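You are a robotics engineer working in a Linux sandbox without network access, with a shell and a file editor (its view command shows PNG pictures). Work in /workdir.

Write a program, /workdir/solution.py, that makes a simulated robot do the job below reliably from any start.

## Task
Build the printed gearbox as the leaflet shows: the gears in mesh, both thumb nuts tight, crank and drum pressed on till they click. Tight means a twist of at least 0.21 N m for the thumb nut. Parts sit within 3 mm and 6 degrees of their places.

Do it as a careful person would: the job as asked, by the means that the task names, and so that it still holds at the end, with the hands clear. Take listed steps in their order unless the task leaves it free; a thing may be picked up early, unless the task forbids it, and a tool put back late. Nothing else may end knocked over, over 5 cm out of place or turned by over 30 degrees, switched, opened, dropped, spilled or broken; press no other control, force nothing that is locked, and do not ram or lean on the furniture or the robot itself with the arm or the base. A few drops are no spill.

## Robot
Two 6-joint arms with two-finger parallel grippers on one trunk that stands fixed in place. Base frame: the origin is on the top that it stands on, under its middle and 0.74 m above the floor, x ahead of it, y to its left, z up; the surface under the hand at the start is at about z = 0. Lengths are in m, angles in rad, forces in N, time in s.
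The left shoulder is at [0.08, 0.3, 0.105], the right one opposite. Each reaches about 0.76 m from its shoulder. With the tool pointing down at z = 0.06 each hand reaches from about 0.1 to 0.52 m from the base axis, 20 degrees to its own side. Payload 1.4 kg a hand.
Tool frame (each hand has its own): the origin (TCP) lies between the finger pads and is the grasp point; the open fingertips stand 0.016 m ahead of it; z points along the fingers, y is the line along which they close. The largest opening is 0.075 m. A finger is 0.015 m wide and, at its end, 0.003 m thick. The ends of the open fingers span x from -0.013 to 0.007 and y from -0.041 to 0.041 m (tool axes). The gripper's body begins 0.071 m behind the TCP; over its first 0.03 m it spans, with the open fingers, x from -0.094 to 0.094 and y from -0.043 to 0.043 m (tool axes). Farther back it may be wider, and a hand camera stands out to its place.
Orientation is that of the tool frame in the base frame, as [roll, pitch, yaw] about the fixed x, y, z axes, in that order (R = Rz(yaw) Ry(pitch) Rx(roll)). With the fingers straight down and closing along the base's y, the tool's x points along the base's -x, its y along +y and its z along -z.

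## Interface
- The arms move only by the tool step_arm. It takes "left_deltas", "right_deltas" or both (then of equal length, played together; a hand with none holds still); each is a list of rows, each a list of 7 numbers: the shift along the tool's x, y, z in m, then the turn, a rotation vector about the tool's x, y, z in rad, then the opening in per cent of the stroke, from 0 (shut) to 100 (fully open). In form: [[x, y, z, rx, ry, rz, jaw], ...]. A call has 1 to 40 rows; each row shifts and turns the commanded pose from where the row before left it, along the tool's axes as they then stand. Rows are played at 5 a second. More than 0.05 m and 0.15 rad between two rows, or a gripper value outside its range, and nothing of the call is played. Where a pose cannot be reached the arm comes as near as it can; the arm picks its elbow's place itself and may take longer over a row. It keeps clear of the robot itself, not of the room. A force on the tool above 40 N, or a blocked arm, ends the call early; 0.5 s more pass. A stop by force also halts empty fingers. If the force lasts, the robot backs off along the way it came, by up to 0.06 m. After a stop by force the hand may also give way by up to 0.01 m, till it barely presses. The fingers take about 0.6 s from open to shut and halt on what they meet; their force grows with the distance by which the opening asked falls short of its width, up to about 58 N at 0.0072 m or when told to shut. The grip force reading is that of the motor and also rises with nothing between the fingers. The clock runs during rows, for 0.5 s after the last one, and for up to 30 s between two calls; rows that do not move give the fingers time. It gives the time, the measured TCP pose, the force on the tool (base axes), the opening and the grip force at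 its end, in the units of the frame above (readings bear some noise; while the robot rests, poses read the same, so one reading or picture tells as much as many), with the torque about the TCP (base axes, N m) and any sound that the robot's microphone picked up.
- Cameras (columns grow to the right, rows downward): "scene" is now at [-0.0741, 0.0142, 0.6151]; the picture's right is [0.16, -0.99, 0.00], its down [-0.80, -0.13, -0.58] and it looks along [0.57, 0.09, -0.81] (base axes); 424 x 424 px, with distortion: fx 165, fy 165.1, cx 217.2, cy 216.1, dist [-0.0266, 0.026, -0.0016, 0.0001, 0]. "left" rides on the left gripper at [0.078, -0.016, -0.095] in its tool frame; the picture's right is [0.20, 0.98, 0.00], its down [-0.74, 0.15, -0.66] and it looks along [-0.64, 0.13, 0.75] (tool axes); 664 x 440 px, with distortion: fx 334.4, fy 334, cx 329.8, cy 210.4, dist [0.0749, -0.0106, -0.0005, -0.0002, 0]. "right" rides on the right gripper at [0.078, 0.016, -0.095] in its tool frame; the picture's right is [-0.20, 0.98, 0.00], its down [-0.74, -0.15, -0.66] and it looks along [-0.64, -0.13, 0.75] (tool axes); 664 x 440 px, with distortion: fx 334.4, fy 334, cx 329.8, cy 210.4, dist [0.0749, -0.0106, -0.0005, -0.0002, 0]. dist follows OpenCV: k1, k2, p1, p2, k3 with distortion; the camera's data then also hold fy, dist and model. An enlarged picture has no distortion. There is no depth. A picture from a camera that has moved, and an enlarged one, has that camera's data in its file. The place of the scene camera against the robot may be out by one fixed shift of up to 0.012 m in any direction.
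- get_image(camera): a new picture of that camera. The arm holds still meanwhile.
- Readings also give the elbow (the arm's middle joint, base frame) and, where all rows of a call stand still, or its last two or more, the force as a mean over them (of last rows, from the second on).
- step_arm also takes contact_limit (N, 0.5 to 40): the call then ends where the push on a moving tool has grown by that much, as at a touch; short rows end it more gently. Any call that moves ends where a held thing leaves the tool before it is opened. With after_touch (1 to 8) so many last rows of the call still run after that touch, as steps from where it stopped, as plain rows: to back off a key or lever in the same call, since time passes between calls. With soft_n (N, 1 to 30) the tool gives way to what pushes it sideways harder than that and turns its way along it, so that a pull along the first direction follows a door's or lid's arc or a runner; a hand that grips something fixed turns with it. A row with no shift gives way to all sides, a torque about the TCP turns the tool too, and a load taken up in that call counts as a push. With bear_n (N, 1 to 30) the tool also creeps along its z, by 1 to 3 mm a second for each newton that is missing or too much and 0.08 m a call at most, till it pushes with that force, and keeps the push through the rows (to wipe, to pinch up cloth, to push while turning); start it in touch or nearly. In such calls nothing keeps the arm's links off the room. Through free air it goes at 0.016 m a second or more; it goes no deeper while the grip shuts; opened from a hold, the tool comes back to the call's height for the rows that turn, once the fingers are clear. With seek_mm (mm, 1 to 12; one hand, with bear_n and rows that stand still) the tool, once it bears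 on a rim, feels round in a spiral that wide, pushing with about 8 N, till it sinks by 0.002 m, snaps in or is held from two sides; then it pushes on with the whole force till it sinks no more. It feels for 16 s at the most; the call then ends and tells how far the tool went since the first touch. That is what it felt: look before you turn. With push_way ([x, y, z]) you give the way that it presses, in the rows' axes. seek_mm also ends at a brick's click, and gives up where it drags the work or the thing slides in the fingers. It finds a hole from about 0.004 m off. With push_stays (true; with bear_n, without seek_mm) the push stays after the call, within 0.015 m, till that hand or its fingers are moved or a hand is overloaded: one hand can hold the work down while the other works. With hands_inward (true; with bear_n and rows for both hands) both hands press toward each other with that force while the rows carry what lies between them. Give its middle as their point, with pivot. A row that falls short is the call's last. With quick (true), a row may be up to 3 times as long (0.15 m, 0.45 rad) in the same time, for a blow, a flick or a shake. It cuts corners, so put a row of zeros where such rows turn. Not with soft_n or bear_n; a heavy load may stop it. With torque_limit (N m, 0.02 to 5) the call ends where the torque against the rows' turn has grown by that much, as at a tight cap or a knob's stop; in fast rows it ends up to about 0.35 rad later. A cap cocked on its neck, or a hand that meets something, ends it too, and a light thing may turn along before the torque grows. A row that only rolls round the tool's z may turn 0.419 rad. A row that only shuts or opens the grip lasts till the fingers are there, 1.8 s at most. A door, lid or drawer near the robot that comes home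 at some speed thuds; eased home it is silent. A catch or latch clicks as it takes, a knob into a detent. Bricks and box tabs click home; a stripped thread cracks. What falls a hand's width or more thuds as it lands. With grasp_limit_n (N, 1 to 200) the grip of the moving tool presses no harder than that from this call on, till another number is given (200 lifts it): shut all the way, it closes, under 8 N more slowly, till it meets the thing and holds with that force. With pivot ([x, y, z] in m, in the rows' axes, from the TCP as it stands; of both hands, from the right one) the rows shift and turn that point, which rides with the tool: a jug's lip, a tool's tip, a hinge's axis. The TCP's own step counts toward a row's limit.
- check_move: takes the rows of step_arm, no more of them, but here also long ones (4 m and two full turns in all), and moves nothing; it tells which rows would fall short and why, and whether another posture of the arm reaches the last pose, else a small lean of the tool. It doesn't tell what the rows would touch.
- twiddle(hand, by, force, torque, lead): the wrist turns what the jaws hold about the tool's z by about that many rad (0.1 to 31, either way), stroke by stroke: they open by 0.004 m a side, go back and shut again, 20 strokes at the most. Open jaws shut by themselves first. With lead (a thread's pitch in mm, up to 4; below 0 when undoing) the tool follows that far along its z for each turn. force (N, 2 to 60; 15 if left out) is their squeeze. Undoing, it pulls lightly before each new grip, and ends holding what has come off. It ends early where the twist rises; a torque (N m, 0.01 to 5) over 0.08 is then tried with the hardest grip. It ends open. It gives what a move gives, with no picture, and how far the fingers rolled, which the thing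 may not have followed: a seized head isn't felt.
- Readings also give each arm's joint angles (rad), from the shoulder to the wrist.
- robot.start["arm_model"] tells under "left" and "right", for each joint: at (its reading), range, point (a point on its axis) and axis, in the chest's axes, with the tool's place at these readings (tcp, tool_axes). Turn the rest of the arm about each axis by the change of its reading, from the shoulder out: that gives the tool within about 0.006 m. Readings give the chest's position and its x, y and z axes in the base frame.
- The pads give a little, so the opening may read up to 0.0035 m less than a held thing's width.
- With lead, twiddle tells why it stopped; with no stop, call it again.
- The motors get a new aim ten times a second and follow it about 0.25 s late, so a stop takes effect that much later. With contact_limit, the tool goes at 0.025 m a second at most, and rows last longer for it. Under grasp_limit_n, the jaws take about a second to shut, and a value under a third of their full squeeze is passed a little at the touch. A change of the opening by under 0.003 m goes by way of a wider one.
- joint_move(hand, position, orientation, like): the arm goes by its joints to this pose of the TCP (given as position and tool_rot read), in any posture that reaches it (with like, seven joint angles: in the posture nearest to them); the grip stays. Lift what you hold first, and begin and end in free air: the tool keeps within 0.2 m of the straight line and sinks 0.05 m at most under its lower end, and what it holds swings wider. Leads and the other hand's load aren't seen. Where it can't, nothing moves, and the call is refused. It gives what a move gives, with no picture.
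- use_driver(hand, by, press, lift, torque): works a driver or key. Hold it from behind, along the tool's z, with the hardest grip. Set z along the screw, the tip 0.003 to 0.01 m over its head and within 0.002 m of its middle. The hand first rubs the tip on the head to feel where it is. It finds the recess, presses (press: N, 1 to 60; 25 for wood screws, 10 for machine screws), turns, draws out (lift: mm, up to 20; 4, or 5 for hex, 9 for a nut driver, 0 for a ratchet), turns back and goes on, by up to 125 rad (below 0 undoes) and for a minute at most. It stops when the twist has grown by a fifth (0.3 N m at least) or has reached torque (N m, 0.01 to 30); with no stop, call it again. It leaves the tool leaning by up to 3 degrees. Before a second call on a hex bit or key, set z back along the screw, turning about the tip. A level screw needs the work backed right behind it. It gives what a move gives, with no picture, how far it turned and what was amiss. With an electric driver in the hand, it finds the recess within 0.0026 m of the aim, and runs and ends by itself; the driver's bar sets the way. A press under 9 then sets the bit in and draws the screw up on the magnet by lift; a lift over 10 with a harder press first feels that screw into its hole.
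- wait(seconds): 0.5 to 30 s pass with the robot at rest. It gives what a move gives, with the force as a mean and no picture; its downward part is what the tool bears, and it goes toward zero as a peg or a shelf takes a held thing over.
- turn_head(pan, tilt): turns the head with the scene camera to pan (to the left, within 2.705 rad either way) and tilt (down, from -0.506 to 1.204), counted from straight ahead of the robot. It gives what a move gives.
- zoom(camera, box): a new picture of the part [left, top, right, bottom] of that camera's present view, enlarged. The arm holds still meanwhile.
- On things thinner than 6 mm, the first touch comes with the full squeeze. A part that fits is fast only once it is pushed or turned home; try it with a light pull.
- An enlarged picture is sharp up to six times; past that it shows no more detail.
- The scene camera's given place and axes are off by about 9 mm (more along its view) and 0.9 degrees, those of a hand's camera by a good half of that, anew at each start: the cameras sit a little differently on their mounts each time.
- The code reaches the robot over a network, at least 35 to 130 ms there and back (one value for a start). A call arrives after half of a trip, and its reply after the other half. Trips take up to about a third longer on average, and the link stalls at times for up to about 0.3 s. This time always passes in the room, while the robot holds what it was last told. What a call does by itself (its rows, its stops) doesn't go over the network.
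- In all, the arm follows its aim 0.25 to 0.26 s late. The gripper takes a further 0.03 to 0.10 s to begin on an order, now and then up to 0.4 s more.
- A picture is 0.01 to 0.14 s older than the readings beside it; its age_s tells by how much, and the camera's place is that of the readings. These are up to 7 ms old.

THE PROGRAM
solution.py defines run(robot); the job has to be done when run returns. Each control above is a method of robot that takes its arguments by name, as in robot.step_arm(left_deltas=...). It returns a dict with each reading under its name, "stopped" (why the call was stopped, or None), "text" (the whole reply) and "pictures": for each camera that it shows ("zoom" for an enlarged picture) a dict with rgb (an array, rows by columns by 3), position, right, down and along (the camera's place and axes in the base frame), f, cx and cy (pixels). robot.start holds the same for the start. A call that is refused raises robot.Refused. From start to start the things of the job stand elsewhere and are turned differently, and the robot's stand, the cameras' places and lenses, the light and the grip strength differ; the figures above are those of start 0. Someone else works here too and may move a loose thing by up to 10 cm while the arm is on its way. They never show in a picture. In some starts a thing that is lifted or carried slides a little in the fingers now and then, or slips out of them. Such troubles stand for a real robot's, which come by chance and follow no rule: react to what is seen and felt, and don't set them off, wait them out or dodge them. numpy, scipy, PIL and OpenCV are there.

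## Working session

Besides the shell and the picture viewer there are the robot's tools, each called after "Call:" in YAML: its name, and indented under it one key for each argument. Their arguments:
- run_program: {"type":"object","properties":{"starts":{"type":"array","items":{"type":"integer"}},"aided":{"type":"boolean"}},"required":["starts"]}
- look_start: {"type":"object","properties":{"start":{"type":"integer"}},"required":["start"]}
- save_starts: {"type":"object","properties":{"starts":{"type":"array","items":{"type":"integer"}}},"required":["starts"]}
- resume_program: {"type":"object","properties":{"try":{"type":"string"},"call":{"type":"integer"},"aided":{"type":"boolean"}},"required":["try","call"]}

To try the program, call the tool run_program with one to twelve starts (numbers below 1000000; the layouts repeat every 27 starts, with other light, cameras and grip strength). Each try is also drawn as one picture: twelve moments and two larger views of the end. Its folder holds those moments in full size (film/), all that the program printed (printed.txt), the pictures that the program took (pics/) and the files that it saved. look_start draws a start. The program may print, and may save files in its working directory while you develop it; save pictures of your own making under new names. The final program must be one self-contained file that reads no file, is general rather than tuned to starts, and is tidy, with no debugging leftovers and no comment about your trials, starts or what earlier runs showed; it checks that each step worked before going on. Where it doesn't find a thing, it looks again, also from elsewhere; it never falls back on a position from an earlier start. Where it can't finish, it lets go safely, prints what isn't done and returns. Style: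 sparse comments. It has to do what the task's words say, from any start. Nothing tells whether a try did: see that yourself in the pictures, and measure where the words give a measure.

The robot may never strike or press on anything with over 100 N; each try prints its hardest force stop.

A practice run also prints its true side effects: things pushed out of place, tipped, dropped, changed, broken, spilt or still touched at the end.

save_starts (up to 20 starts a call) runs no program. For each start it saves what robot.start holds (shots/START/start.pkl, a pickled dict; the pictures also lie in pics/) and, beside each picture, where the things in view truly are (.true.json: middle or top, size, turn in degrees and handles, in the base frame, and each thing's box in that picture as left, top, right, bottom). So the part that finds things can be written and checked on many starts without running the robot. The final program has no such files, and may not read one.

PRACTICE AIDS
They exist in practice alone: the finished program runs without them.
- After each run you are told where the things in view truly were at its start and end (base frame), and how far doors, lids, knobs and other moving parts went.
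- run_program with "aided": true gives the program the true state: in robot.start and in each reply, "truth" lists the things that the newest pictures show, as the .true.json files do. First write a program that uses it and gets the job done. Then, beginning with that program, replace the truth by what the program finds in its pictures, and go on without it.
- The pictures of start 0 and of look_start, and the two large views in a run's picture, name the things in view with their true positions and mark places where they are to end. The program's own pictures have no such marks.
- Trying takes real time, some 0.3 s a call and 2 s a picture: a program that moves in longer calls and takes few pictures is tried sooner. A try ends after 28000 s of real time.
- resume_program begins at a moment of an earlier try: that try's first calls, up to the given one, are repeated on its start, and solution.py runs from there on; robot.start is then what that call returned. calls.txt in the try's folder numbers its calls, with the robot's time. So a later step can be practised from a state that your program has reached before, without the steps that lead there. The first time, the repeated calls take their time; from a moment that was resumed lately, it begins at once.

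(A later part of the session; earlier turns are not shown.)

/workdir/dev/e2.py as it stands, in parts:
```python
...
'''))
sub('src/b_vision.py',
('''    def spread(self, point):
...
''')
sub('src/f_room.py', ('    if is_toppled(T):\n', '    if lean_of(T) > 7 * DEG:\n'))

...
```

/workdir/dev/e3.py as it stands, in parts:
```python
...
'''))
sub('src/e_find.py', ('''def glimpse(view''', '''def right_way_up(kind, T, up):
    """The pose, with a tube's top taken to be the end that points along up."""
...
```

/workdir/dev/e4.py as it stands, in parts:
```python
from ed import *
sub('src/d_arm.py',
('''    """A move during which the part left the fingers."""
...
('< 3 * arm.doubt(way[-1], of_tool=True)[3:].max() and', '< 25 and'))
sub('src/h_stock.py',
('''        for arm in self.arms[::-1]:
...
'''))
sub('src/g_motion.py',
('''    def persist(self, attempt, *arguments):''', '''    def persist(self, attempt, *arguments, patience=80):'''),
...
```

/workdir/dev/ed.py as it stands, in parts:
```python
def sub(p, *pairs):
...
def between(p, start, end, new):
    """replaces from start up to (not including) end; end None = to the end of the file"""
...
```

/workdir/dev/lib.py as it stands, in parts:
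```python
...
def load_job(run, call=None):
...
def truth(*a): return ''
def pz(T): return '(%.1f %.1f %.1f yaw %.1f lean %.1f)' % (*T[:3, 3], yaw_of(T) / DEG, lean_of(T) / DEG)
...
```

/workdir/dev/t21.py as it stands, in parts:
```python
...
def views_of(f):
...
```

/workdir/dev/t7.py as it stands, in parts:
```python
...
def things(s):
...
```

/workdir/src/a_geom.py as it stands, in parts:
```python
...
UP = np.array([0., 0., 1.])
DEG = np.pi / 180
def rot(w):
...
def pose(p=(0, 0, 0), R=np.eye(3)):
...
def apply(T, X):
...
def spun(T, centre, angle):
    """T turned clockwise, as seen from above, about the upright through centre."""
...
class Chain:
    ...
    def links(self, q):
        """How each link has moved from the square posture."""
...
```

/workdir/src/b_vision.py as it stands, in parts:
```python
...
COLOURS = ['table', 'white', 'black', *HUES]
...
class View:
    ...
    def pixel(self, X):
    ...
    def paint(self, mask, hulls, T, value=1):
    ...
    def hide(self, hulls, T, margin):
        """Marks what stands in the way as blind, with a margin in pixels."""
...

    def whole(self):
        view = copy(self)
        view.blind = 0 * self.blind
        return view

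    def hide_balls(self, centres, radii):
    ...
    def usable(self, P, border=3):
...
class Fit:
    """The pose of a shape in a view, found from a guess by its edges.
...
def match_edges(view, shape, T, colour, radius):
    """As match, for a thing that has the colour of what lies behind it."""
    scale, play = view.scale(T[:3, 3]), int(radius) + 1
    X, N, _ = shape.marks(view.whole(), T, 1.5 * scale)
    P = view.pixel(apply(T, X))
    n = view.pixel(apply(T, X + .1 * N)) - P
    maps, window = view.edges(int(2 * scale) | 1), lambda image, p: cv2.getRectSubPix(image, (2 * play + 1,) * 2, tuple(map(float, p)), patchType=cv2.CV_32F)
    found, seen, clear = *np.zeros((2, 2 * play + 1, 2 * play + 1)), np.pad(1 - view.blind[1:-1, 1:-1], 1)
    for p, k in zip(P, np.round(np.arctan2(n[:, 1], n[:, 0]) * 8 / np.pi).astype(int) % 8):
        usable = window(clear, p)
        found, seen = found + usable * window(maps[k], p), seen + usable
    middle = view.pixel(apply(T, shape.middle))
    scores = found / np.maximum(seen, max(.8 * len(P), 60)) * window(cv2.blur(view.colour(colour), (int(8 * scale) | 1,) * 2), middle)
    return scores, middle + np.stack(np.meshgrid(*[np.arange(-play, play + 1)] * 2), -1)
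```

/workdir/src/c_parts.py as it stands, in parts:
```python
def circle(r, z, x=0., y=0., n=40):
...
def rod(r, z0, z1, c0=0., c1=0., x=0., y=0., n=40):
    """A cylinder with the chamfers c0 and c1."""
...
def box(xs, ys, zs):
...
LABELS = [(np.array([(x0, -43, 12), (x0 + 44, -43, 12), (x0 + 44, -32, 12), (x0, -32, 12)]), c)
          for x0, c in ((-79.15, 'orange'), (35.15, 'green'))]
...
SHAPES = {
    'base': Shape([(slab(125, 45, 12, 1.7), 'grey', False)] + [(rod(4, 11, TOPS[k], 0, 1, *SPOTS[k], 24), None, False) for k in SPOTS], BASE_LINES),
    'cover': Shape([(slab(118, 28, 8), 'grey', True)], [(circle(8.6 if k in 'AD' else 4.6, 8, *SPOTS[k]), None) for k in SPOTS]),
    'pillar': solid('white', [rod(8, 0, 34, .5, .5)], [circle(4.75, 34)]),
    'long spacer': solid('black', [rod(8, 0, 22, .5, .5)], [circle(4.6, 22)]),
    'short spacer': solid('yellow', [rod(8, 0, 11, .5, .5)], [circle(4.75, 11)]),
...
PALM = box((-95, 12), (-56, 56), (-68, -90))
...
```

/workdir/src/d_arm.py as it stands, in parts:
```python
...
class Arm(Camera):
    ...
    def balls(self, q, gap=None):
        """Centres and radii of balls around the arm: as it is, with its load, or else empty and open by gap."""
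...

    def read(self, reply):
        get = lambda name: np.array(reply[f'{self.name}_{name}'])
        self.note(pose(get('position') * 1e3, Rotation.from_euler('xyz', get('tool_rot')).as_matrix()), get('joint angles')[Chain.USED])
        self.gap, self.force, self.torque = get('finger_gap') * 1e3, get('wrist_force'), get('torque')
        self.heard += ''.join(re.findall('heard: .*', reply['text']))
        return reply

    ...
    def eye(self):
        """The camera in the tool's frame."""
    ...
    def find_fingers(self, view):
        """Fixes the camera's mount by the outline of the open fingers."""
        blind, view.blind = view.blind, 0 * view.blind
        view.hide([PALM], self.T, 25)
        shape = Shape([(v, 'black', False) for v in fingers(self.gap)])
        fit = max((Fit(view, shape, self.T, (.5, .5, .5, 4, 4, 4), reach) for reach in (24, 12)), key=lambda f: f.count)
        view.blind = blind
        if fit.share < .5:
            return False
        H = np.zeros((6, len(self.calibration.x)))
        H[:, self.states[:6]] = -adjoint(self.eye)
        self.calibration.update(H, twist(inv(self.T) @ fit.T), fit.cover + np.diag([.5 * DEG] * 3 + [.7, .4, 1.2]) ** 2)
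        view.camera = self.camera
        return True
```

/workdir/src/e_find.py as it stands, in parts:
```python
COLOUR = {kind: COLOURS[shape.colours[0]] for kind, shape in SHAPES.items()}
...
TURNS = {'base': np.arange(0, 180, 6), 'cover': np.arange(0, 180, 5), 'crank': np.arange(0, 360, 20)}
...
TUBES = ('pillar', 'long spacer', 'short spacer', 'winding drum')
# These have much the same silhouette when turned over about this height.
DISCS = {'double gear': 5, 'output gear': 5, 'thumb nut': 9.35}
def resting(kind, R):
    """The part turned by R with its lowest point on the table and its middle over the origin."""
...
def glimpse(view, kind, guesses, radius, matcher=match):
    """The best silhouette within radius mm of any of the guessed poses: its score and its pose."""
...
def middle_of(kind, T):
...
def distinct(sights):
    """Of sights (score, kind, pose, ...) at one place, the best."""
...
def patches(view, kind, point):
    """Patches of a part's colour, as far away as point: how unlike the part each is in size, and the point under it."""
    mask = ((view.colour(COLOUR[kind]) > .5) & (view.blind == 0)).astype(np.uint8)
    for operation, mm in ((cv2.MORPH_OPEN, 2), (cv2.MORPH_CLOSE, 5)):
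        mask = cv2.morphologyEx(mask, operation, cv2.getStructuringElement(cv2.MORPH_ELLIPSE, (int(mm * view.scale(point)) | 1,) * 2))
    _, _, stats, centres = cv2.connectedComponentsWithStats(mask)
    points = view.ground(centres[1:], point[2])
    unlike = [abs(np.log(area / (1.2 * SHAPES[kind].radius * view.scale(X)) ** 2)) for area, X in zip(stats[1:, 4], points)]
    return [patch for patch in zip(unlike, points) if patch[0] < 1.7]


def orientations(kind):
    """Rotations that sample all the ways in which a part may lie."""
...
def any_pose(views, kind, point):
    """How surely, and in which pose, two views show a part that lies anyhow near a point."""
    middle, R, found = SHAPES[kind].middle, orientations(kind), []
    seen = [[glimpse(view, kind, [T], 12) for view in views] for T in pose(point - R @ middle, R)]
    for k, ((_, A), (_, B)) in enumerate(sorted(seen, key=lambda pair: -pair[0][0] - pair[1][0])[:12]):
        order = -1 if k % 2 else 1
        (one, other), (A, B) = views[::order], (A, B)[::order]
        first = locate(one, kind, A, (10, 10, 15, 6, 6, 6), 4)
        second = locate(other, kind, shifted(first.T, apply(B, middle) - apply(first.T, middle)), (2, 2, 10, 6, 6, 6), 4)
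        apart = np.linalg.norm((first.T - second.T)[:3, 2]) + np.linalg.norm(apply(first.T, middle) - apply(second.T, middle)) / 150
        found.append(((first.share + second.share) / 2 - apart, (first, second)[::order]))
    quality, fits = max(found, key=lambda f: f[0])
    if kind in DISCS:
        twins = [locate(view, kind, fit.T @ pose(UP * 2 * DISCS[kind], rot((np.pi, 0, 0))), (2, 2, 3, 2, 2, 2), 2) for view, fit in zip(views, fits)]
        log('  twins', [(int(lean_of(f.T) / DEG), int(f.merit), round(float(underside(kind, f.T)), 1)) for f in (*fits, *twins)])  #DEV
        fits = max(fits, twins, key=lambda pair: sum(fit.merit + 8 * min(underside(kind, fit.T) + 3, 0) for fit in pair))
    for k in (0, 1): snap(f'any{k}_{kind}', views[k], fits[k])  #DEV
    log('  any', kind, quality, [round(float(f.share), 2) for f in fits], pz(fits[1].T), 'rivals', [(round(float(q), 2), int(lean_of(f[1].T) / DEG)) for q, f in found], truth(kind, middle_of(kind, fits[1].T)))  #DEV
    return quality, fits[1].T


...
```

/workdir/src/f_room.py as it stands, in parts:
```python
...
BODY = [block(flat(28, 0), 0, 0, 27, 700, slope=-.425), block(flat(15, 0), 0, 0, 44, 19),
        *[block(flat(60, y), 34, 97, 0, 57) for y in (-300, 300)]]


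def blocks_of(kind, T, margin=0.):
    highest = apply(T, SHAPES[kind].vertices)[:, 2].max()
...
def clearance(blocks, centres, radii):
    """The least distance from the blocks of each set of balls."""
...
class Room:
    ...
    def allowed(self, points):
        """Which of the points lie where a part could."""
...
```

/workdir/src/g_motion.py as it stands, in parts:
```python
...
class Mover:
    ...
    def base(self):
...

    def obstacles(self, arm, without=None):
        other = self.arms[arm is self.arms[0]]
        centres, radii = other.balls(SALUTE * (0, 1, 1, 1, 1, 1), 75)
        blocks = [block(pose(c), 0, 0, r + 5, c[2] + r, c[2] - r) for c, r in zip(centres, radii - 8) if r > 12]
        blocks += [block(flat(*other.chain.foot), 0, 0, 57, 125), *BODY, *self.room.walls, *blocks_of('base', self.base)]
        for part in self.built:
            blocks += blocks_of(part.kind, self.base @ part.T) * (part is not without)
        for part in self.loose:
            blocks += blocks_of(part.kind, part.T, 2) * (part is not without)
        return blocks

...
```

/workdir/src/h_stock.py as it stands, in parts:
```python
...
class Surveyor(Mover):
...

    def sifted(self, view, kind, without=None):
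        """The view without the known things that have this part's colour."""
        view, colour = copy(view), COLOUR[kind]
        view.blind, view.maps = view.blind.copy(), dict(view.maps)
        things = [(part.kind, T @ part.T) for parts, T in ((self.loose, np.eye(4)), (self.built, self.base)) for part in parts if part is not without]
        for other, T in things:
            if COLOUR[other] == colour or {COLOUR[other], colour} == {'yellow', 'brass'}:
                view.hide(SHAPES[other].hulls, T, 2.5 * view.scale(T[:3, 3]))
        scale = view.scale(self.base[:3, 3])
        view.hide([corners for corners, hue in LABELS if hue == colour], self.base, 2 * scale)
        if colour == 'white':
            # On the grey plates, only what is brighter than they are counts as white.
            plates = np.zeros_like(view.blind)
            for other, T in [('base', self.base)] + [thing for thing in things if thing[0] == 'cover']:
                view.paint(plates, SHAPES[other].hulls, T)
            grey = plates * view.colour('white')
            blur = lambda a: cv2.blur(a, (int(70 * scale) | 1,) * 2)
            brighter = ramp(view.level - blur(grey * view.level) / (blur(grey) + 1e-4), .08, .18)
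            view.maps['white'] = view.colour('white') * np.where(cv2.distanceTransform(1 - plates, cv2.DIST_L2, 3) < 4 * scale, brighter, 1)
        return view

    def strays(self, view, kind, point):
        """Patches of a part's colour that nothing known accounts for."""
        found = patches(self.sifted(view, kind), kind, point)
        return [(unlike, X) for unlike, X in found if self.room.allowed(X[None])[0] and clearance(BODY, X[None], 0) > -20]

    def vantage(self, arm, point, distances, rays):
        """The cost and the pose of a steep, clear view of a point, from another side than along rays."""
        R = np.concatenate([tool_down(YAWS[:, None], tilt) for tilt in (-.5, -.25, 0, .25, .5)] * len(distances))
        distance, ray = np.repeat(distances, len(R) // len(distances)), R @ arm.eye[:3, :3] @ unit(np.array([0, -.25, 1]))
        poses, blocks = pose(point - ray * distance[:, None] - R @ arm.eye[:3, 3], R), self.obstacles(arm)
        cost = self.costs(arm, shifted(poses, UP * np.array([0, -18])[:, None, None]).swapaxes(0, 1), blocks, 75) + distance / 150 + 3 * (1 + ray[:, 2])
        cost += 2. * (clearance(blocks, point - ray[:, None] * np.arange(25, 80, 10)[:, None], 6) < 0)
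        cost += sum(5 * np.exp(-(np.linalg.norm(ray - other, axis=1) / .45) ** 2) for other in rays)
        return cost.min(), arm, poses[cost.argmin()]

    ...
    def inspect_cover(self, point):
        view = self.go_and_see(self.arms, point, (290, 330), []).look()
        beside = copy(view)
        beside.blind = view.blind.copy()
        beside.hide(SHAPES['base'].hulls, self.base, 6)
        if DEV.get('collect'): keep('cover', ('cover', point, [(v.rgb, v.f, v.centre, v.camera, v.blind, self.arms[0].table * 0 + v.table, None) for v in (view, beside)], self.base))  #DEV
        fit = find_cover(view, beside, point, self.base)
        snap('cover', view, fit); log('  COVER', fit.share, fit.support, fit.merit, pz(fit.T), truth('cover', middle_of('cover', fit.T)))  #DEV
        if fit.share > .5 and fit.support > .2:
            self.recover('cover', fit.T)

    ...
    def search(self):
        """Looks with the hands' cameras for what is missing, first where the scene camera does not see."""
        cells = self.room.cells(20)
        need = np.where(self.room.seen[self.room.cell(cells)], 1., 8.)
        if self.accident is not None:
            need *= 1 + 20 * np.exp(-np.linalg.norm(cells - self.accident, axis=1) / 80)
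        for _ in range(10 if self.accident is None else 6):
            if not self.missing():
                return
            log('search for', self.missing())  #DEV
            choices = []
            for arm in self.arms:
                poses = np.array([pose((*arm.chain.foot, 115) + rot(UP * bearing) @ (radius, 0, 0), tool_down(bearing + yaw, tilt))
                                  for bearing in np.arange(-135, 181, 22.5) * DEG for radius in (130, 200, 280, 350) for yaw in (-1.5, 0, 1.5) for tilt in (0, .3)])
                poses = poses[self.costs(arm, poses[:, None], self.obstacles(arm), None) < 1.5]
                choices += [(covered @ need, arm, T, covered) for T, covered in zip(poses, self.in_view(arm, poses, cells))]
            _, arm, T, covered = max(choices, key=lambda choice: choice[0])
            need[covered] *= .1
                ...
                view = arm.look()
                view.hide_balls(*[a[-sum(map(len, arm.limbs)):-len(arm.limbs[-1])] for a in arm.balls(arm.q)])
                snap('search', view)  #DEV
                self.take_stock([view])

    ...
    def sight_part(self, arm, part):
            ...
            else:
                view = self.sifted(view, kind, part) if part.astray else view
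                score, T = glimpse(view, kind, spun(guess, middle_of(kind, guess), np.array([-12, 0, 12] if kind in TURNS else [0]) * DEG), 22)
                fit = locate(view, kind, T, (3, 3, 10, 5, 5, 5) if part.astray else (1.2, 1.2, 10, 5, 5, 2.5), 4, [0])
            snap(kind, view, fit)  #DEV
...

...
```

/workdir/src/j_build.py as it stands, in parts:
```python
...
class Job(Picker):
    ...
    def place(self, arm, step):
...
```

```bash
cd /workdir/dev && cat > e5.py <<'EOF'
from ed import *
between('src/h_stock.py', "    def sifted(self, view, kind, without=None):", "    def vantage(self", '''    def sifted(self, view, kind, without=None):
        """The view without the robot and the known things that have this part's colour."""
        view, colour, scale = view.fork(), COLOUR[kind], view.scale(self.base[:3, 3])
        for other, T in self.things(without):
            if COLOUR[other] == colour or {COLOUR[other], colour} == {'yellow', 'brass'}:
                view.hide(SHAPES[other].hulls, T, 2.5 * view.scale(T[:3, 3]))
        view.hide([corners for corners, hue in LABELS if hue == colour] + SHAPES['base'].hulls[1:] * (colour in ('white', 'black')), self.base, 1.5 * scale)
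        view.hide(BODY_HULLS, np.eye(4), 3)
        for arm in self.arms:
            view.hide_balls(*arm.links())
        return view

    def strays(self, view, kind, point):
        """Spots that nothing known accounts for: how unlike this part each is, and its place."""
        view, found = self.sifted(view, kind), []
        if COLOUR[kind] == 'white':
            # On the grey plates only its edges tell.
            found = outlines(view, kind, apply(self.base, box(np.arange(-112, 113, 28), (-28, 0, 28), [12])))
            plates = np.zeros_like(view.blind)
            for other, T in [('base', self.base)] + self.things():
                view.paint(plates, SHAPES[other].hulls, T, int(COLOUR[other] == 'grey'))
            view.blind |= cv2.dilate(plates, np.ones((int(4 * view.scale(point)) | 1,) * 2))
        found += patches(view, kind, point)
        return [(unlike, X) for unlike, X in found if unlike < 1.7 and self.room.allowed(X[None])[0] and clearance(BODY, X[None], 0) > -10]

''')
sub('src/h_stock.py', ("                view.hide_balls(*[a[-sum(map(len, arm.limbs)):-len(arm.limbs[-1])] for a in arm.balls(arm.q)])\n", "                view.hide_balls(*arm.links())\n"),
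("""        beside = copy(view)
        beside.blind = view.blind.copy()
""", """        beside = view.fork()
"""),
("""                view = self.sifted(view, kind, part) if part.astray else view
                score, T = glimpse(view, kind, spun(guess, middle_of(kind, guess), np.array([-12, 0, 12] if kind in TURNS else [0]) * DEG), 22)
""", """                view, matcher = (self.sifted(view, kind, part), FALLEN_MATCH[COLOUR[kind]]) if part.astray else (view, match)
                score, T = glimpse(view, kind, spun(guess, middle_of(kind, guess), np.array([-12, 0, 12] if kind in TURNS else [0]) * DEG), 22, matcher)
"""))
sub('src/b_vision.py', ("""    def whole(self):
        view = copy(self)
        view.blind = 0 * self.blind
        return view
""", """    def fork(self, blind=1):
        view = copy(self)
        view.blind = blind * self.blind
        return view
"""), ("view.whole()", "view.fork(0)"))
sub('src/d_arm.py', ("""    def read(self, reply):""", """    def links(self):
        \"\"\"Centres and radii of the balls around the upper arm and the forearm.\"\"\"
        return [values[-sum(map(len, self.limbs)):-len(self.limbs[-1])] for values in self.balls(self.q)]

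    def read(self, reply):"""),
("""        blind, view.blind = view.blind, 0 * view.blind
        view.hide([PALM], self.T, 25)
""", """        bare = view.fork(0)
        bare.hide([PALM], self.T, 25)
"""), ("Fit(view, shape, self.T, (.5", "Fit(bare, shape, self.T, (.5"), ("        view.blind = blind\n", ""))
sub('src/f_room.py', ("""for y in (-300, 300)]]
""", """for y in (-300, 300)]]
BODY_HULLS = [np.vstack([circle(22, 0, 28), circle(22, 350, -120)]), rod(42, 0, 15, x=15),
              *[hull for y in (-300, 300) for hull in (rod(50, 0, 140, x=60, y=y), box((26, 94), (y - 97, y + 97), (0, 15)))]]
"""))
sub('src/g_motion.py', ("""        for part in self.built:
            blocks += blocks_of(part.kind, self.base @ part.T) * (part is not without)
""", """        for part in self.built:
            blocks += blocks_of(part.kind, self.base @ part.T) * (part is not without)
"""), ("""    def obstacles(self, arm""", """    def things(self, without=None):
        return [(part.kind, T @ part.T) for parts, T in ((self.loose, np.eye(4)), (self.built, self.base)) for part in parts if part is not without]

    def obstacles(self, arm"""))
sub('src/e_find.py', ("""    return [patch for patch in zip(unlike, points) if patch[0] < 1.7]
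""", '''    return list(zip(unlike, points))


def outlines(view, kind, points):
    """As patches, by the outline of a tube that stands or lies near one of the points."""
    rests = [resting(kind, R) for R in (np.eye(3), *rot(np.outer(np.arange(0, 180, 15) * DEG, UP)) @ rot((np.pi / 2, 0, 0)))]
    sights = [glimpse(view, kind, pose(X) @ rests, 15, match_edges) for X in points if view.usable(view.pixel(X), -20)]
    return [(4 * (.95 - score), middle_of(kind, T)) for score, _, T in distinct([(score, kind, T) for score, T in sights])]
'''), ("glimpse(view, kind, [T], 12) for view", "glimpse(view, kind, [T], 12, FALLEN_MATCH[COLOUR[kind]]) for view"),
("(10, 10, 15, 6, 6, 6), 4)", "(10, 10, 15, 6, 6, 6), 4, plain)"), ("(2, 2, 10, 6, 6, 6), 4)", "(2, 2, 10, 6, 6, 6), 4, plain)"),
("    middle, R, found = SHAPES[kind].middle, orientations(kind), []\n", "    middle, R, found, plain = SHAPES[kind].middle, orientations(kind), [], [0] * (COLOUR[kind] == 'white')\n"),
("# These have much the same", "FALLEN_MATCH = {colour: match_edges if colour == 'white' else match for colour in COLOURS}\n# These have much the same"))
EOF
python3 e5.py; cat > t25.py <<'EOF'
from t21 import *
import lib
def log(*a): global L; L=a
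lib.log=log
for run in sys.argv[2:]:
  for f in sorted(glob.glob(f'/workdir/runs/{run}/keep/*_inspect.pkl'))[:int(sys.argv[1])*3]:
    kind,point,views,t=views_of(f)
    if kind!='pillar': continue
    job=load_job(run,int(f.split('/')[-1].split('_')[0]))
    for v in views: v.maps.pop('white',0); v.hide(SHAPES['base'].hulls[1:],job.base,1.5*v.scale(point))
    t0=time.time(); q,T=any_pose(views,kind,point); print(f[18:35],np.round(point),'%.2f'%q,L[3],pz(T),L[6][:0],'%.0fs'%(time.time()-t0),flush=True)
EOF
(python3 t25.py 6 036_start7 036_start0 036_start2 036_start3 > /tmp/a.txt 2>&1 &); python3 t25.py 4 036_start9 036_start1; sleep 30; cat /tmp/a.txt
```

```text
start9/keep/067_i [295. 209. -11.] 0.11 [0.23, 0.08] (298.7 209.9 -9.3 yaw 82.9 lean 89.1) [] 7s
start9/keep/075_i [137. 224. 113.] 0.37 [0.46, 0.63] (152.3 209.4 110.3 yaw 76.1 lean 84.8) [] 5s
start9/keep/083_i [301. 228.   4.] 0.34 [0.41, 0.37] (279.1 231.9 4.8 yaw -62.1 lean 88.1) [] 7s
start9/keep/091_i [330. 125.  -4.] 0.24 [0.19, 0.33] (325.7 135.5 -15.5 yaw -85.2 lean 45.7) [] 7s
start9/keep/1019_ [ 66.  32. 102.] 0.02 [0.21, 0.25] (51.7 24.8 85.6 yaw 155.2 lean 16.4) [] 10s
start9/keep/1027_ [ 71. 204.  -0.] 0.27 [0.43, 0.38] (44.3 204.4 -1.9 yaw 29.1 lean 88.4) [] 7s
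start9/keep/102_i [312. 105.  23.] 0.43 [0.6, 0.33] (311.0 122.6 6.3 yaw 3.1 lean 1.2) [] 7s
start9/keep/1054_ [97. 22. 21.] 0.39 [0.41, 0.58] (97.3 18.6 -2.0 yaw 45.7 lean 12.9) [] 7s
start9/keep/1062_ [251.  63.  70.] 0.40 [0.53, 0.34] (243.2 36.2 70.9 yaw -80.5 lean 92.2) [] 6s
start9/keep/1079_ [ 256. -271.   51.] 0.06 [0.2, 0.17] (260.6 -255.6 42.3 yaw -84.6 lean 59.8) [] 6s
start9/keep/1092_ [284. 215. -13.] 0.24 [0.48, 0.14] (296.0 222.1 -14.9 yaw 157.8 lean 89.6) [] 5s
start9/keep/1108_ [269.  -9.  14.] 0.30 [0.39, 0.4] (262.1 -5.6 13.7 yaw -13.9 lean 83.7) [] 6s
start1/keep/1033_ [306. 125.  13.] 0.32 [0.26, 0.56] (288.4 120.4 3.5 yaw 49.5 lean 4.1) [] 5s
start1/keep/1067_ [ 48. 234.   3.] 0.36 [0.41, 0.39] (63.1 212.2 3.7 yaw -30.5 lean 92.0) [] 5s
start1/keep/1077_ [329. 150.  64.] 0.24 [0.78, 0.12] (334.7 167.0 61.3 yaw -161.1 lean 76.1) [] 4s
start1/keep/1092_ [293. 133.  15.] 0.37 [0.57, 0.3] (285.8 110.8 14.8 yaw -111.1 lean 96.9) [] 7s
start1/keep/1100_ [296. 109.  44.] 0.27 [0.3, 0.47] (284.7 111.4 23.2 yaw -164.4 lean 5.4) [] 7s
start1/keep/1108_ [313.  -2.   8.] 0.07 [0.06, 0.17] (289.5 -7.3 3.5 yaw 21.3 lean 69.1) [] 5s
start1/keep/1116_ [319. 142.  10.] 0.32 [0.38, 0.41] (348.3 145.6 10.8 yaw -34.2 lean 91.6) [] 6s
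start1/keep/1132_ [ 182. -150.   -4.] 0.27 [0.22, 0.36] (170.4 -153.8 0.4 yaw -179.3 lean 96.0) [] 5s
start1/keep/1140_ [   7. -255.  101.] 0.00 [0.4, 0.1] (18.9 -247.4 99.5 yaw -75.7 lean 84.4) [] 8s
start1/keep/1155_ [ 420. -241.   81.] -0.01 [0.1, 0.3] (445.9 -262.2 79.1 yaw -179.1 lean 89.3) [] 9s
start7/keep/377_i [295. 171.  43.] 0.20 [0.23, 0.3] (294.3 166.5 27.5 yaw 1.1 lean 9.7) [] 8s
start7/keep/385_i [307. 136.  16.] 0.43 [0.6, 0.42] (303.2 123.0 6.2 yaw -3.1 lean 3.2) [] 7s
start7/keep/393_i [304. 124.  36.] 0.58 [0.68, 0.58] (304.4 120.4 15.6 yaw -2.2 lean 0.0) [] 7s
start7/keep/411_i [296. 161.  25.] 0.36 [0.52, 0.46] (278.5 151.0 22.9 yaw 29.0 lean 89.6) [] 8s
start7/keep/419_i [315. -13.  -4.] 0.31 [0.44, 0.37] (308.7 -25.8 -1.5 yaw -14.8 lean 90.4) [] 7s
start7/keep/427_i [298.  89. -12.] 0.18 [0.22, 0.34] (291.1 121.1 -16.5 yaw -70.2 lean 72.6) [] 7s
start7/keep/440_i [ 74. 299.  -7.] 0.20 [0.33, 0.19] (55.9 278.6 -14.9 yaw 2.5 lean 71.8) [] 6s
start7/keep/460_i [329. 187.   6.] 0.43 [0.58, 0.41] (328.6 182.8 4.7 yaw 0.8 lean 76.1) [] 6s
start7/keep/468_i [320. 143.  31.] 0.14 [0.12, 0.29] (309.8 140.3 21.9 yaw -47.2 lean 45.7) [] 6s
start7/keep/485_i [ 250. -143.  -16.] 0.25 [0.36, 0.23] (259.0 -148.2 -33.4 yaw -43.5 lean 16.3) [] 6s
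start7/keep/498_i [298.  97. -10.] 0.23 [0.32, 0.21] (298.8 68.9 -10.5 yaw -89.1 lean 92.8) [] 6s
start7/keep/506_i [313. -19.  21.] 0.33 [0.36, 0.4] (308.2 -11.8 20.6 yaw -38.4 lean 88.8) [] 6s
start7/keep/514_i [320. 156.  -6.] 0.11 [0.05, 0.3] (309.1 138.7 -10.6 yaw 97.2 lean 76.7) [] 5s
start7/keep/522_i [374.  31.   5.] 0.30 [0.36, 0.33] (377.2 19.3 4.8 yaw 87.5 lean 89.3) [] 6s
start7/keep/544_i [  70. -233.   73.] 0.32 [0.39, 0.37] (91.4 -252.7 74.0 yaw -134.6 lean 88.3) [] 8s
start0/keep/371_i [283. 127. -10.] 0.19 [0.07, 0.39] (275.2 125.6 -20.7 yaw 84.7 lean 46.4) [] 7s
start0/keep/381_i [116. 236.  23.] 0.13 [0.21, 0.15] (112.5 227.6 25.2 yaw -18.9 lean 87.0) [] 6s
start0/keep/391_i [292. -15.  18.] 0.23 [0.32, 0.34] (276.3 -37.9 15.6 yaw 90.1 lean 87.6) [] 6s
start0/keep/401_i [269. 107.  38.] 0.78 [0.77, 0.82] (270.3 108.5 12.6 yaw -4.6 lean 0.3) [] 5s
start2/keep/236_i [346.  90.  66.] 0.22 [0.46, 0.43] (330.1 103.5 64.8 yaw -125.5 lean 88.4) [] 6s
start2/keep/244_i [307.  30.  45.] 0.31 [0.45, 0.44] (323.2 33.0 46.5 yaw -53.6 lean 89.5) [] 5s
start2/keep/254_i [258. -95.   4.] 0.96 [0.97, 0.99] (265.1 -79.4 4.8 yaw 177.6 lean 89.5) [] 4s
start2/keep/323_i [260. -92.   8.] 0.95 [0.96, 0.98] (266.3 -78.1 7.1 yaw 161.4 lean 89.9) [] 5s
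start2/keep/415_i [315. 155.  53.] 0.30 [0.45, 0.39] (306.1 179.3 53.5 yaw -104.6 lean 88.7) [] 6s
start2/keep/431_i [259. 240.   0.] 0.33 [0.43, 0.34] (264.5 246.3 0.5 yaw -116.8 lean 89.7) [] 5s
start2/keep/439_i [262. 289.  -1.] 0.19 [0.22, 0.3] (259.2 301.4 -5.8 yaw -37.0 lean 84.0) [] 5s
start2/keep/454_i [292. 102.   8.] 0.41 [0.51, 0.37] (286.9 80.6 8.7 yaw -114.0 lean 90.0) [] 6s
```

```bash
cd /workdir && cat > dev/dr.sh <<'EOF'
#!/bin/bash
# dr.sh run_start 'kind' : condensed log of a drop
awk "/DROPPED $2/{p=1} p&&/RECOVERED|LOST/{print; exit} p" /workdir/runs/$1/log.txt | grep "DROPPED\|INSPECT\|  any\|STEP\|search for\|TROUBLE\|RECOV\|LOST\|COVER\|SET DOWN\|twins" | grep -v "slipped out" | sed 's/rivals.*\] truth/truth/; s/rivals.*no truth//; s/ err .*yaw [-0-9.]* tilt/ tilt/; s/\.[0-9]\b//g; s/  */ /g; s/ yaw [-0-9]*//g; /INSPECT/s/truth.*//; s/ [0-9]*s\]/]/' | cut -c1-${3:-120}
EOF
chmod +x dev/dr.sh; grep -h "  any" runs/036_start*/log.txt | grep -v pillar | awk '{printf "%s%s:%s ", $4, ($5 ~ /^[-0-9]/ ? "" : $5), ($5 ~ /^[-0-9]/ ? $5 : $6)}'; echo; dev/dr.sh 036_start1 'thumb nut' | head -30; dev/dr.sh 036_start2 'thumb nut' | head -20;  dev/dr.sh 036_start10 'output gear'; grep -h "COVER " runs/036_start*/log.txt | cut -c1-170
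```

```text
outputgear:0.88 crank:0.85 crank:0.88 doublegear:0.87 thumbnut:0.80 longspacer:0.79 longspacer:0.72 outputgear:0.64 crank:0.21 crank:0.22 crank:0.13 crank:0.13 crank:0.24 crank:0.29 crank:0.94 crank:0.81 crank:0.95 thumbnut:0.44 outputgear:0.74 outputgear:0.78 outputgear:0.81 shortspacer:0.85 inputpinion:0.89 windingdrum:0.88 thumbnut:0.46 windingdrum:0.94 inputpinion:0.86 longspacer:0.93 doublegear:0.84 thumbnut:0.65 thumbnut:0.74 doublegear:0.83 windingdrum:0.94 inputpinion:0.72 outputgear:0.67 thumbnut:0.72 inputpinion:0.69 windingdrum:0.96 doublegear:0.37 thumbnut:0.82 doublegear:0.83 outputgear:0.77 outputgear:0.76 outputgear:0.78 thumbnut:0.74 shortspacer:0.91 doublegear:0.80 longspacer:0.71 windingdrum:0.92 outputgear:0.74 doublegear:0.79 crank:0.88 crank:0.93 
[1001] DROPPED thumb nut at (306 133 100 lean 163)
[1017] INSPECT thumb nut [343 115 15. ] 
[1025] twins [(165, 18, 9), (166, -41, 14), (13, 52, 6), (12, -12, 11)]
[1025] any thumb nut 0.44 [0.62, 0.36] (337 117 13 lean 12) truth [ 535. -141. 7.] tilt 0
[1025] INSPECT pillar [300 93 15. ] 
[1033] any pillar 0.31 [0, 0.33] (318 140 11 lean 85) truth [218. 81. 17.] tilt 0
[1033] INSPECT pillar [ 97 310 15. ] 
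[1038] INSPECT pillar [294 313 15. ] 
[1043] search for ['pillar']
[1048] INSPECT pillar [415 318 15. ] 
[1057] INSPECT pillar [ 54 210 15. ] 
[1067] any pillar 0.33 [0.38, 0.36] (63 213 2 lean 85) truth [218. 81. 17.] tilt 0
[1067] INSPECT pillar [ 65 425 15. ] 
[1067] INSPECT pillar [368 196 15. ] 
[1077] any pillar -0.04 [0.03, 0.27] (334 155 66 lean 89) truth [218. 81. 17.] tilt 0
[1077] search for ['pillar']
[1082] INSPECT pillar [282 199 15. ] 
[1092] any pillar 0.26 [0.05, 0.72] (285 135 -2 lean 21) truth [218. 81. 17.] tilt 0
[1092] INSPECT pillar [327 118 15. ] 
[1100] any pillar 0.20 [0.21, 0.26] (283 100 26 lean 33) truth [218. 81. 17.] tilt 0
[1100] INSPECT pillar [357 18 15. ] 
[1108] any pillar 0.00 [0.01, 0.07] (314 23 -3 lean 44) truth [218. 81. 17.] tilt 0
[1108] INSPECT pillar [342. 235 15. ] 
[1116] any pillar 0.17 [0.39, 0.09] (315 130 -1 lean 44) truth [218. 81. 17.] tilt 0
[1116] search for ['pillar']
[1119] search for ['pillar']
[1124] INSPECT pillar [ 138 -106. 15. ] 
[1132] any pillar -0.01 [0.01, 0.03] (180 -139 -19 lean 14) truth [ 242. -146. 17.] tilt 0
[1132] INSPECT pillar [ 38 -218 15. ] 
[1140] any pillar 0.08 [0.59, 0.04] (13 -247 92 lean 58) truth [ 242. -146. 17.] tilt 0
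[391] DROPPED thumb nut at (323 99 122 lean 164)
[407] INSPECT pillar [271 188 15. ] 
[415] any pillar 0.14 [0.04, 0.27] (301 168 40 lean 38) truth [275. -78. 17.] tilt 0
[415] INSPECT thumb nut [296 56. 15. ] 
[423] twins [(179, 71, 12), (178, 77, 10), (0, 35, 7), (0, 69, 6)]
[423] any thumb nut 0.65 [0.66, 0.73] (296 56 25 lean 179) truth [304. 45. 19.] tilt 180
[423] INSPECT pillar [215 202 15. ] 
[431] any pillar 0.20 [0.43, 0.09] (282 256 -12 lean 51) truth [275. -78. 17.] tilt 0
[431] INSPECT pillar [284 261 15. ] 
[439] any pillar 0.03 [0.02, 0.08] (264 286 -17 lean 1) truth [275. -78. 17.] tilt 0
[439] search for ['pillar']
[444] INSPECT pillar [295 86. 15. ] 
[454] any pillar 0.37 [0.46, 0.35] (286 80 8 lean 90) truth [275. -78. 17.] tilt 0
[454] STEP thumb nut threaded 1 right cost 34.17 tilt 48.00 (28, 11, 0) (296 56 25 lean 179) ASTRAY 
[469] SET DOWN thumb nut (194 -70 15 lean 97) cost 32.77 tool tilt 32.70 will lie (194 -70 14 lean 90)
[490] INSPECT thumb nut [185 -65 15. ] 
[498] twins [(89, 93, 2), (90, 91, -1), (90, 72, 2), (89, 61, -1)]
[498] any thumb nut 0.74 [0.79, 0.77] (191 -71 12 lean 90) truth [191. -73. 14.] tilt 90
[498] INSPECT pillar [254. -93. 15.] 
[506] any pillar 0.98 [0.99, 1] (255 -109 7 lean 90) truth [ 261. -102. 7.] tilt 90
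[43] DROPPED output gear at (291 -36 84 lean 172)
[59] INSPECT output gear [373 3 15. ] 
[67] twins [(132, 172, -1), (132, 49, 0), (47, 150, -1), (46, 21, -0)]
[67] any output gear 0.74 [0.95, 0.59] (363 14 26 lean 132) truth [382. 13. 14.] tilt 133
[67] STEP output gear D right cost 17.41 tilt -32.00 (16, 21, 0) (363 14 26 lean 132) ASTRAY 
[82] TROUBLE Trouble('the fingers missed the output gear') 
[82] STEP output gear D right cost 20.58 tilt -32.00 (16, 21, 0) (356 13 24 lean 132) ASTRAY 
[85] TROUBLE Trouble('the output gear is not where it was') 
[99] INSPECT output gear [371 24 15. ] 
[107] twins [(132, 70, 1), (131, 178, 0), (47, 39, 1), (48, 151, 0)]
[107] any output gear 0.78 [0.63, 0.97] (369 29 26 lean 132) truth [374. 26. 14.] tilt 133
[107] STEP output gear D right cost 15.12 tilt 42.00 (54, 9, 0) (369 29 26 lean 132) ASTRAY 
[119] SET DOWN output gear (301 -287 22 lean 58) cost 13.57 tool tilt 33.22 will lie (295 -275 0 lean 0)
[140] INSPECT output gear [ 310 -282. 17. ] 
[148] twins [(1, 145, -3), (0, 145, -2), (178, 130, -26), (179, 108, -26)]
[148] any output gear 0.81 [0.86, 0.85] (302 -279 -2 lean 0) truth [ 323. -274. 17.] tilt 0
[148] STEP output gear D right cost 0.73 tilt 0.00 (16, 12, 0) (302 -279 -2 lean 0) 
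[164] RECOVERED output gear
[246 461s]   COVER 0.86 0.70 80.18 (255.9 128.6 11.5 yaw 101.4 lean 14.8) truth [253. 128.  15.] err [1.9 0.5 0.4] yaw 101.0 tilt 15
[212 347s]   COVER 0.92 0.79 95.09 (262.5 169.6 10.3 yaw 89.0 lean 14.5) truth [422.  62.   4.] err [-160.5  107.6   10.2] yaw -90.0 tilt 0
[267 521s]   COVER 1.00 0.89 118.58 (463.4 21.3 -0.2 yaw 92.5 lean 1.2) truth [472.  28.   4.] err [-8.6 -6.8 -0.2] yaw -87.0 tilt 0
[299 581s]   COVER 0.95 0.86 89.08 (427.1 52.0 -1.1 yaw 90.5 lean 1.5) truth [435.  62.   4.] err [ -8.  -10.   -1.1] yaw -89.0 tilt 0
[167 289s]   COVER 0.97 0.84 111.09 (464.9 16.1 3.5 yaw 94.6 lean 1.4) truth [469.   0.   4.] err [-4.2 16.1  3.5] yaw -87.0 tilt 0
[192 346s]   COVER 1.00 0.76 117.98 (464.0 13.1 5.8 yaw 94.7 lean 0.6) truth [469.   0.   4.] err [-5.  13.1  5.8] yaw -87.0 tilt 0
[228 411s]   COVER 0.67 0.52 58.66 (388.1 26.4 7.9 yaw 99.7 lean 15.8) truth [395.  13.  13.] err [-5.8 13.6 -1.3] yaw -83.0 tilt 17
[247 464s]   COVER 0.92 0.76 65.74 (226.7 164.6 9.5 yaw 82.9 lean 3.4) truth [431. 135.   4.] err [-204.2   29.8    9.5] yaw -90.0 tilt 0
[277 525s]   COVER 0.87 0.68 101.55 (231.3 163.4 7.8 yaw 82.9 lean 3.6) truth [431. 135.   4.] err [-199.6   28.6    7.8] yaw -90.0 tilt 0
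[212 394s]   COVER 0.98 0.68 97.95 (195.5 54.5 1.7 yaw 113.1 lean 1.2) truth [198.  55.   4.] err [-2.6 -0.6  1.7] yaw 113.0 tilt 0
[185 321s]   COVER 0.78 0.30 44.17 (421.5 55.2 -0.3 yaw 93.3 lean 0.8) truth [417.  47.   4.] err [ 4.5  8.2 -0.3] yaw -88.0 tilt 180
[242 420s]   COVER 0.94 0.83 105.69 (463.5 61.9 -1.7 yaw 93.9 lean 1.4) truth [462.  48.   4.] err [ 1.4 13.8 -1.7] yaw -88.0 tilt 180
[265 500s]   COVER 0.90 0.73 100.27 (463.0 59.8 -1.0 yaw 93.8 lean 1.3) truth [462.  48.   4.] err [ 0.9 11.8 -1. ] yaw -88.0 tilt 180
[1602 3199s]   COVER 0.99 0.71 94.23 (275.4 -170.9 3.9 yaw 88.5 lean 5.3) truth [ 287. -164.   12.] err [-11.4  -6.5  -4.1] yaw -91.0 tilt 4
```

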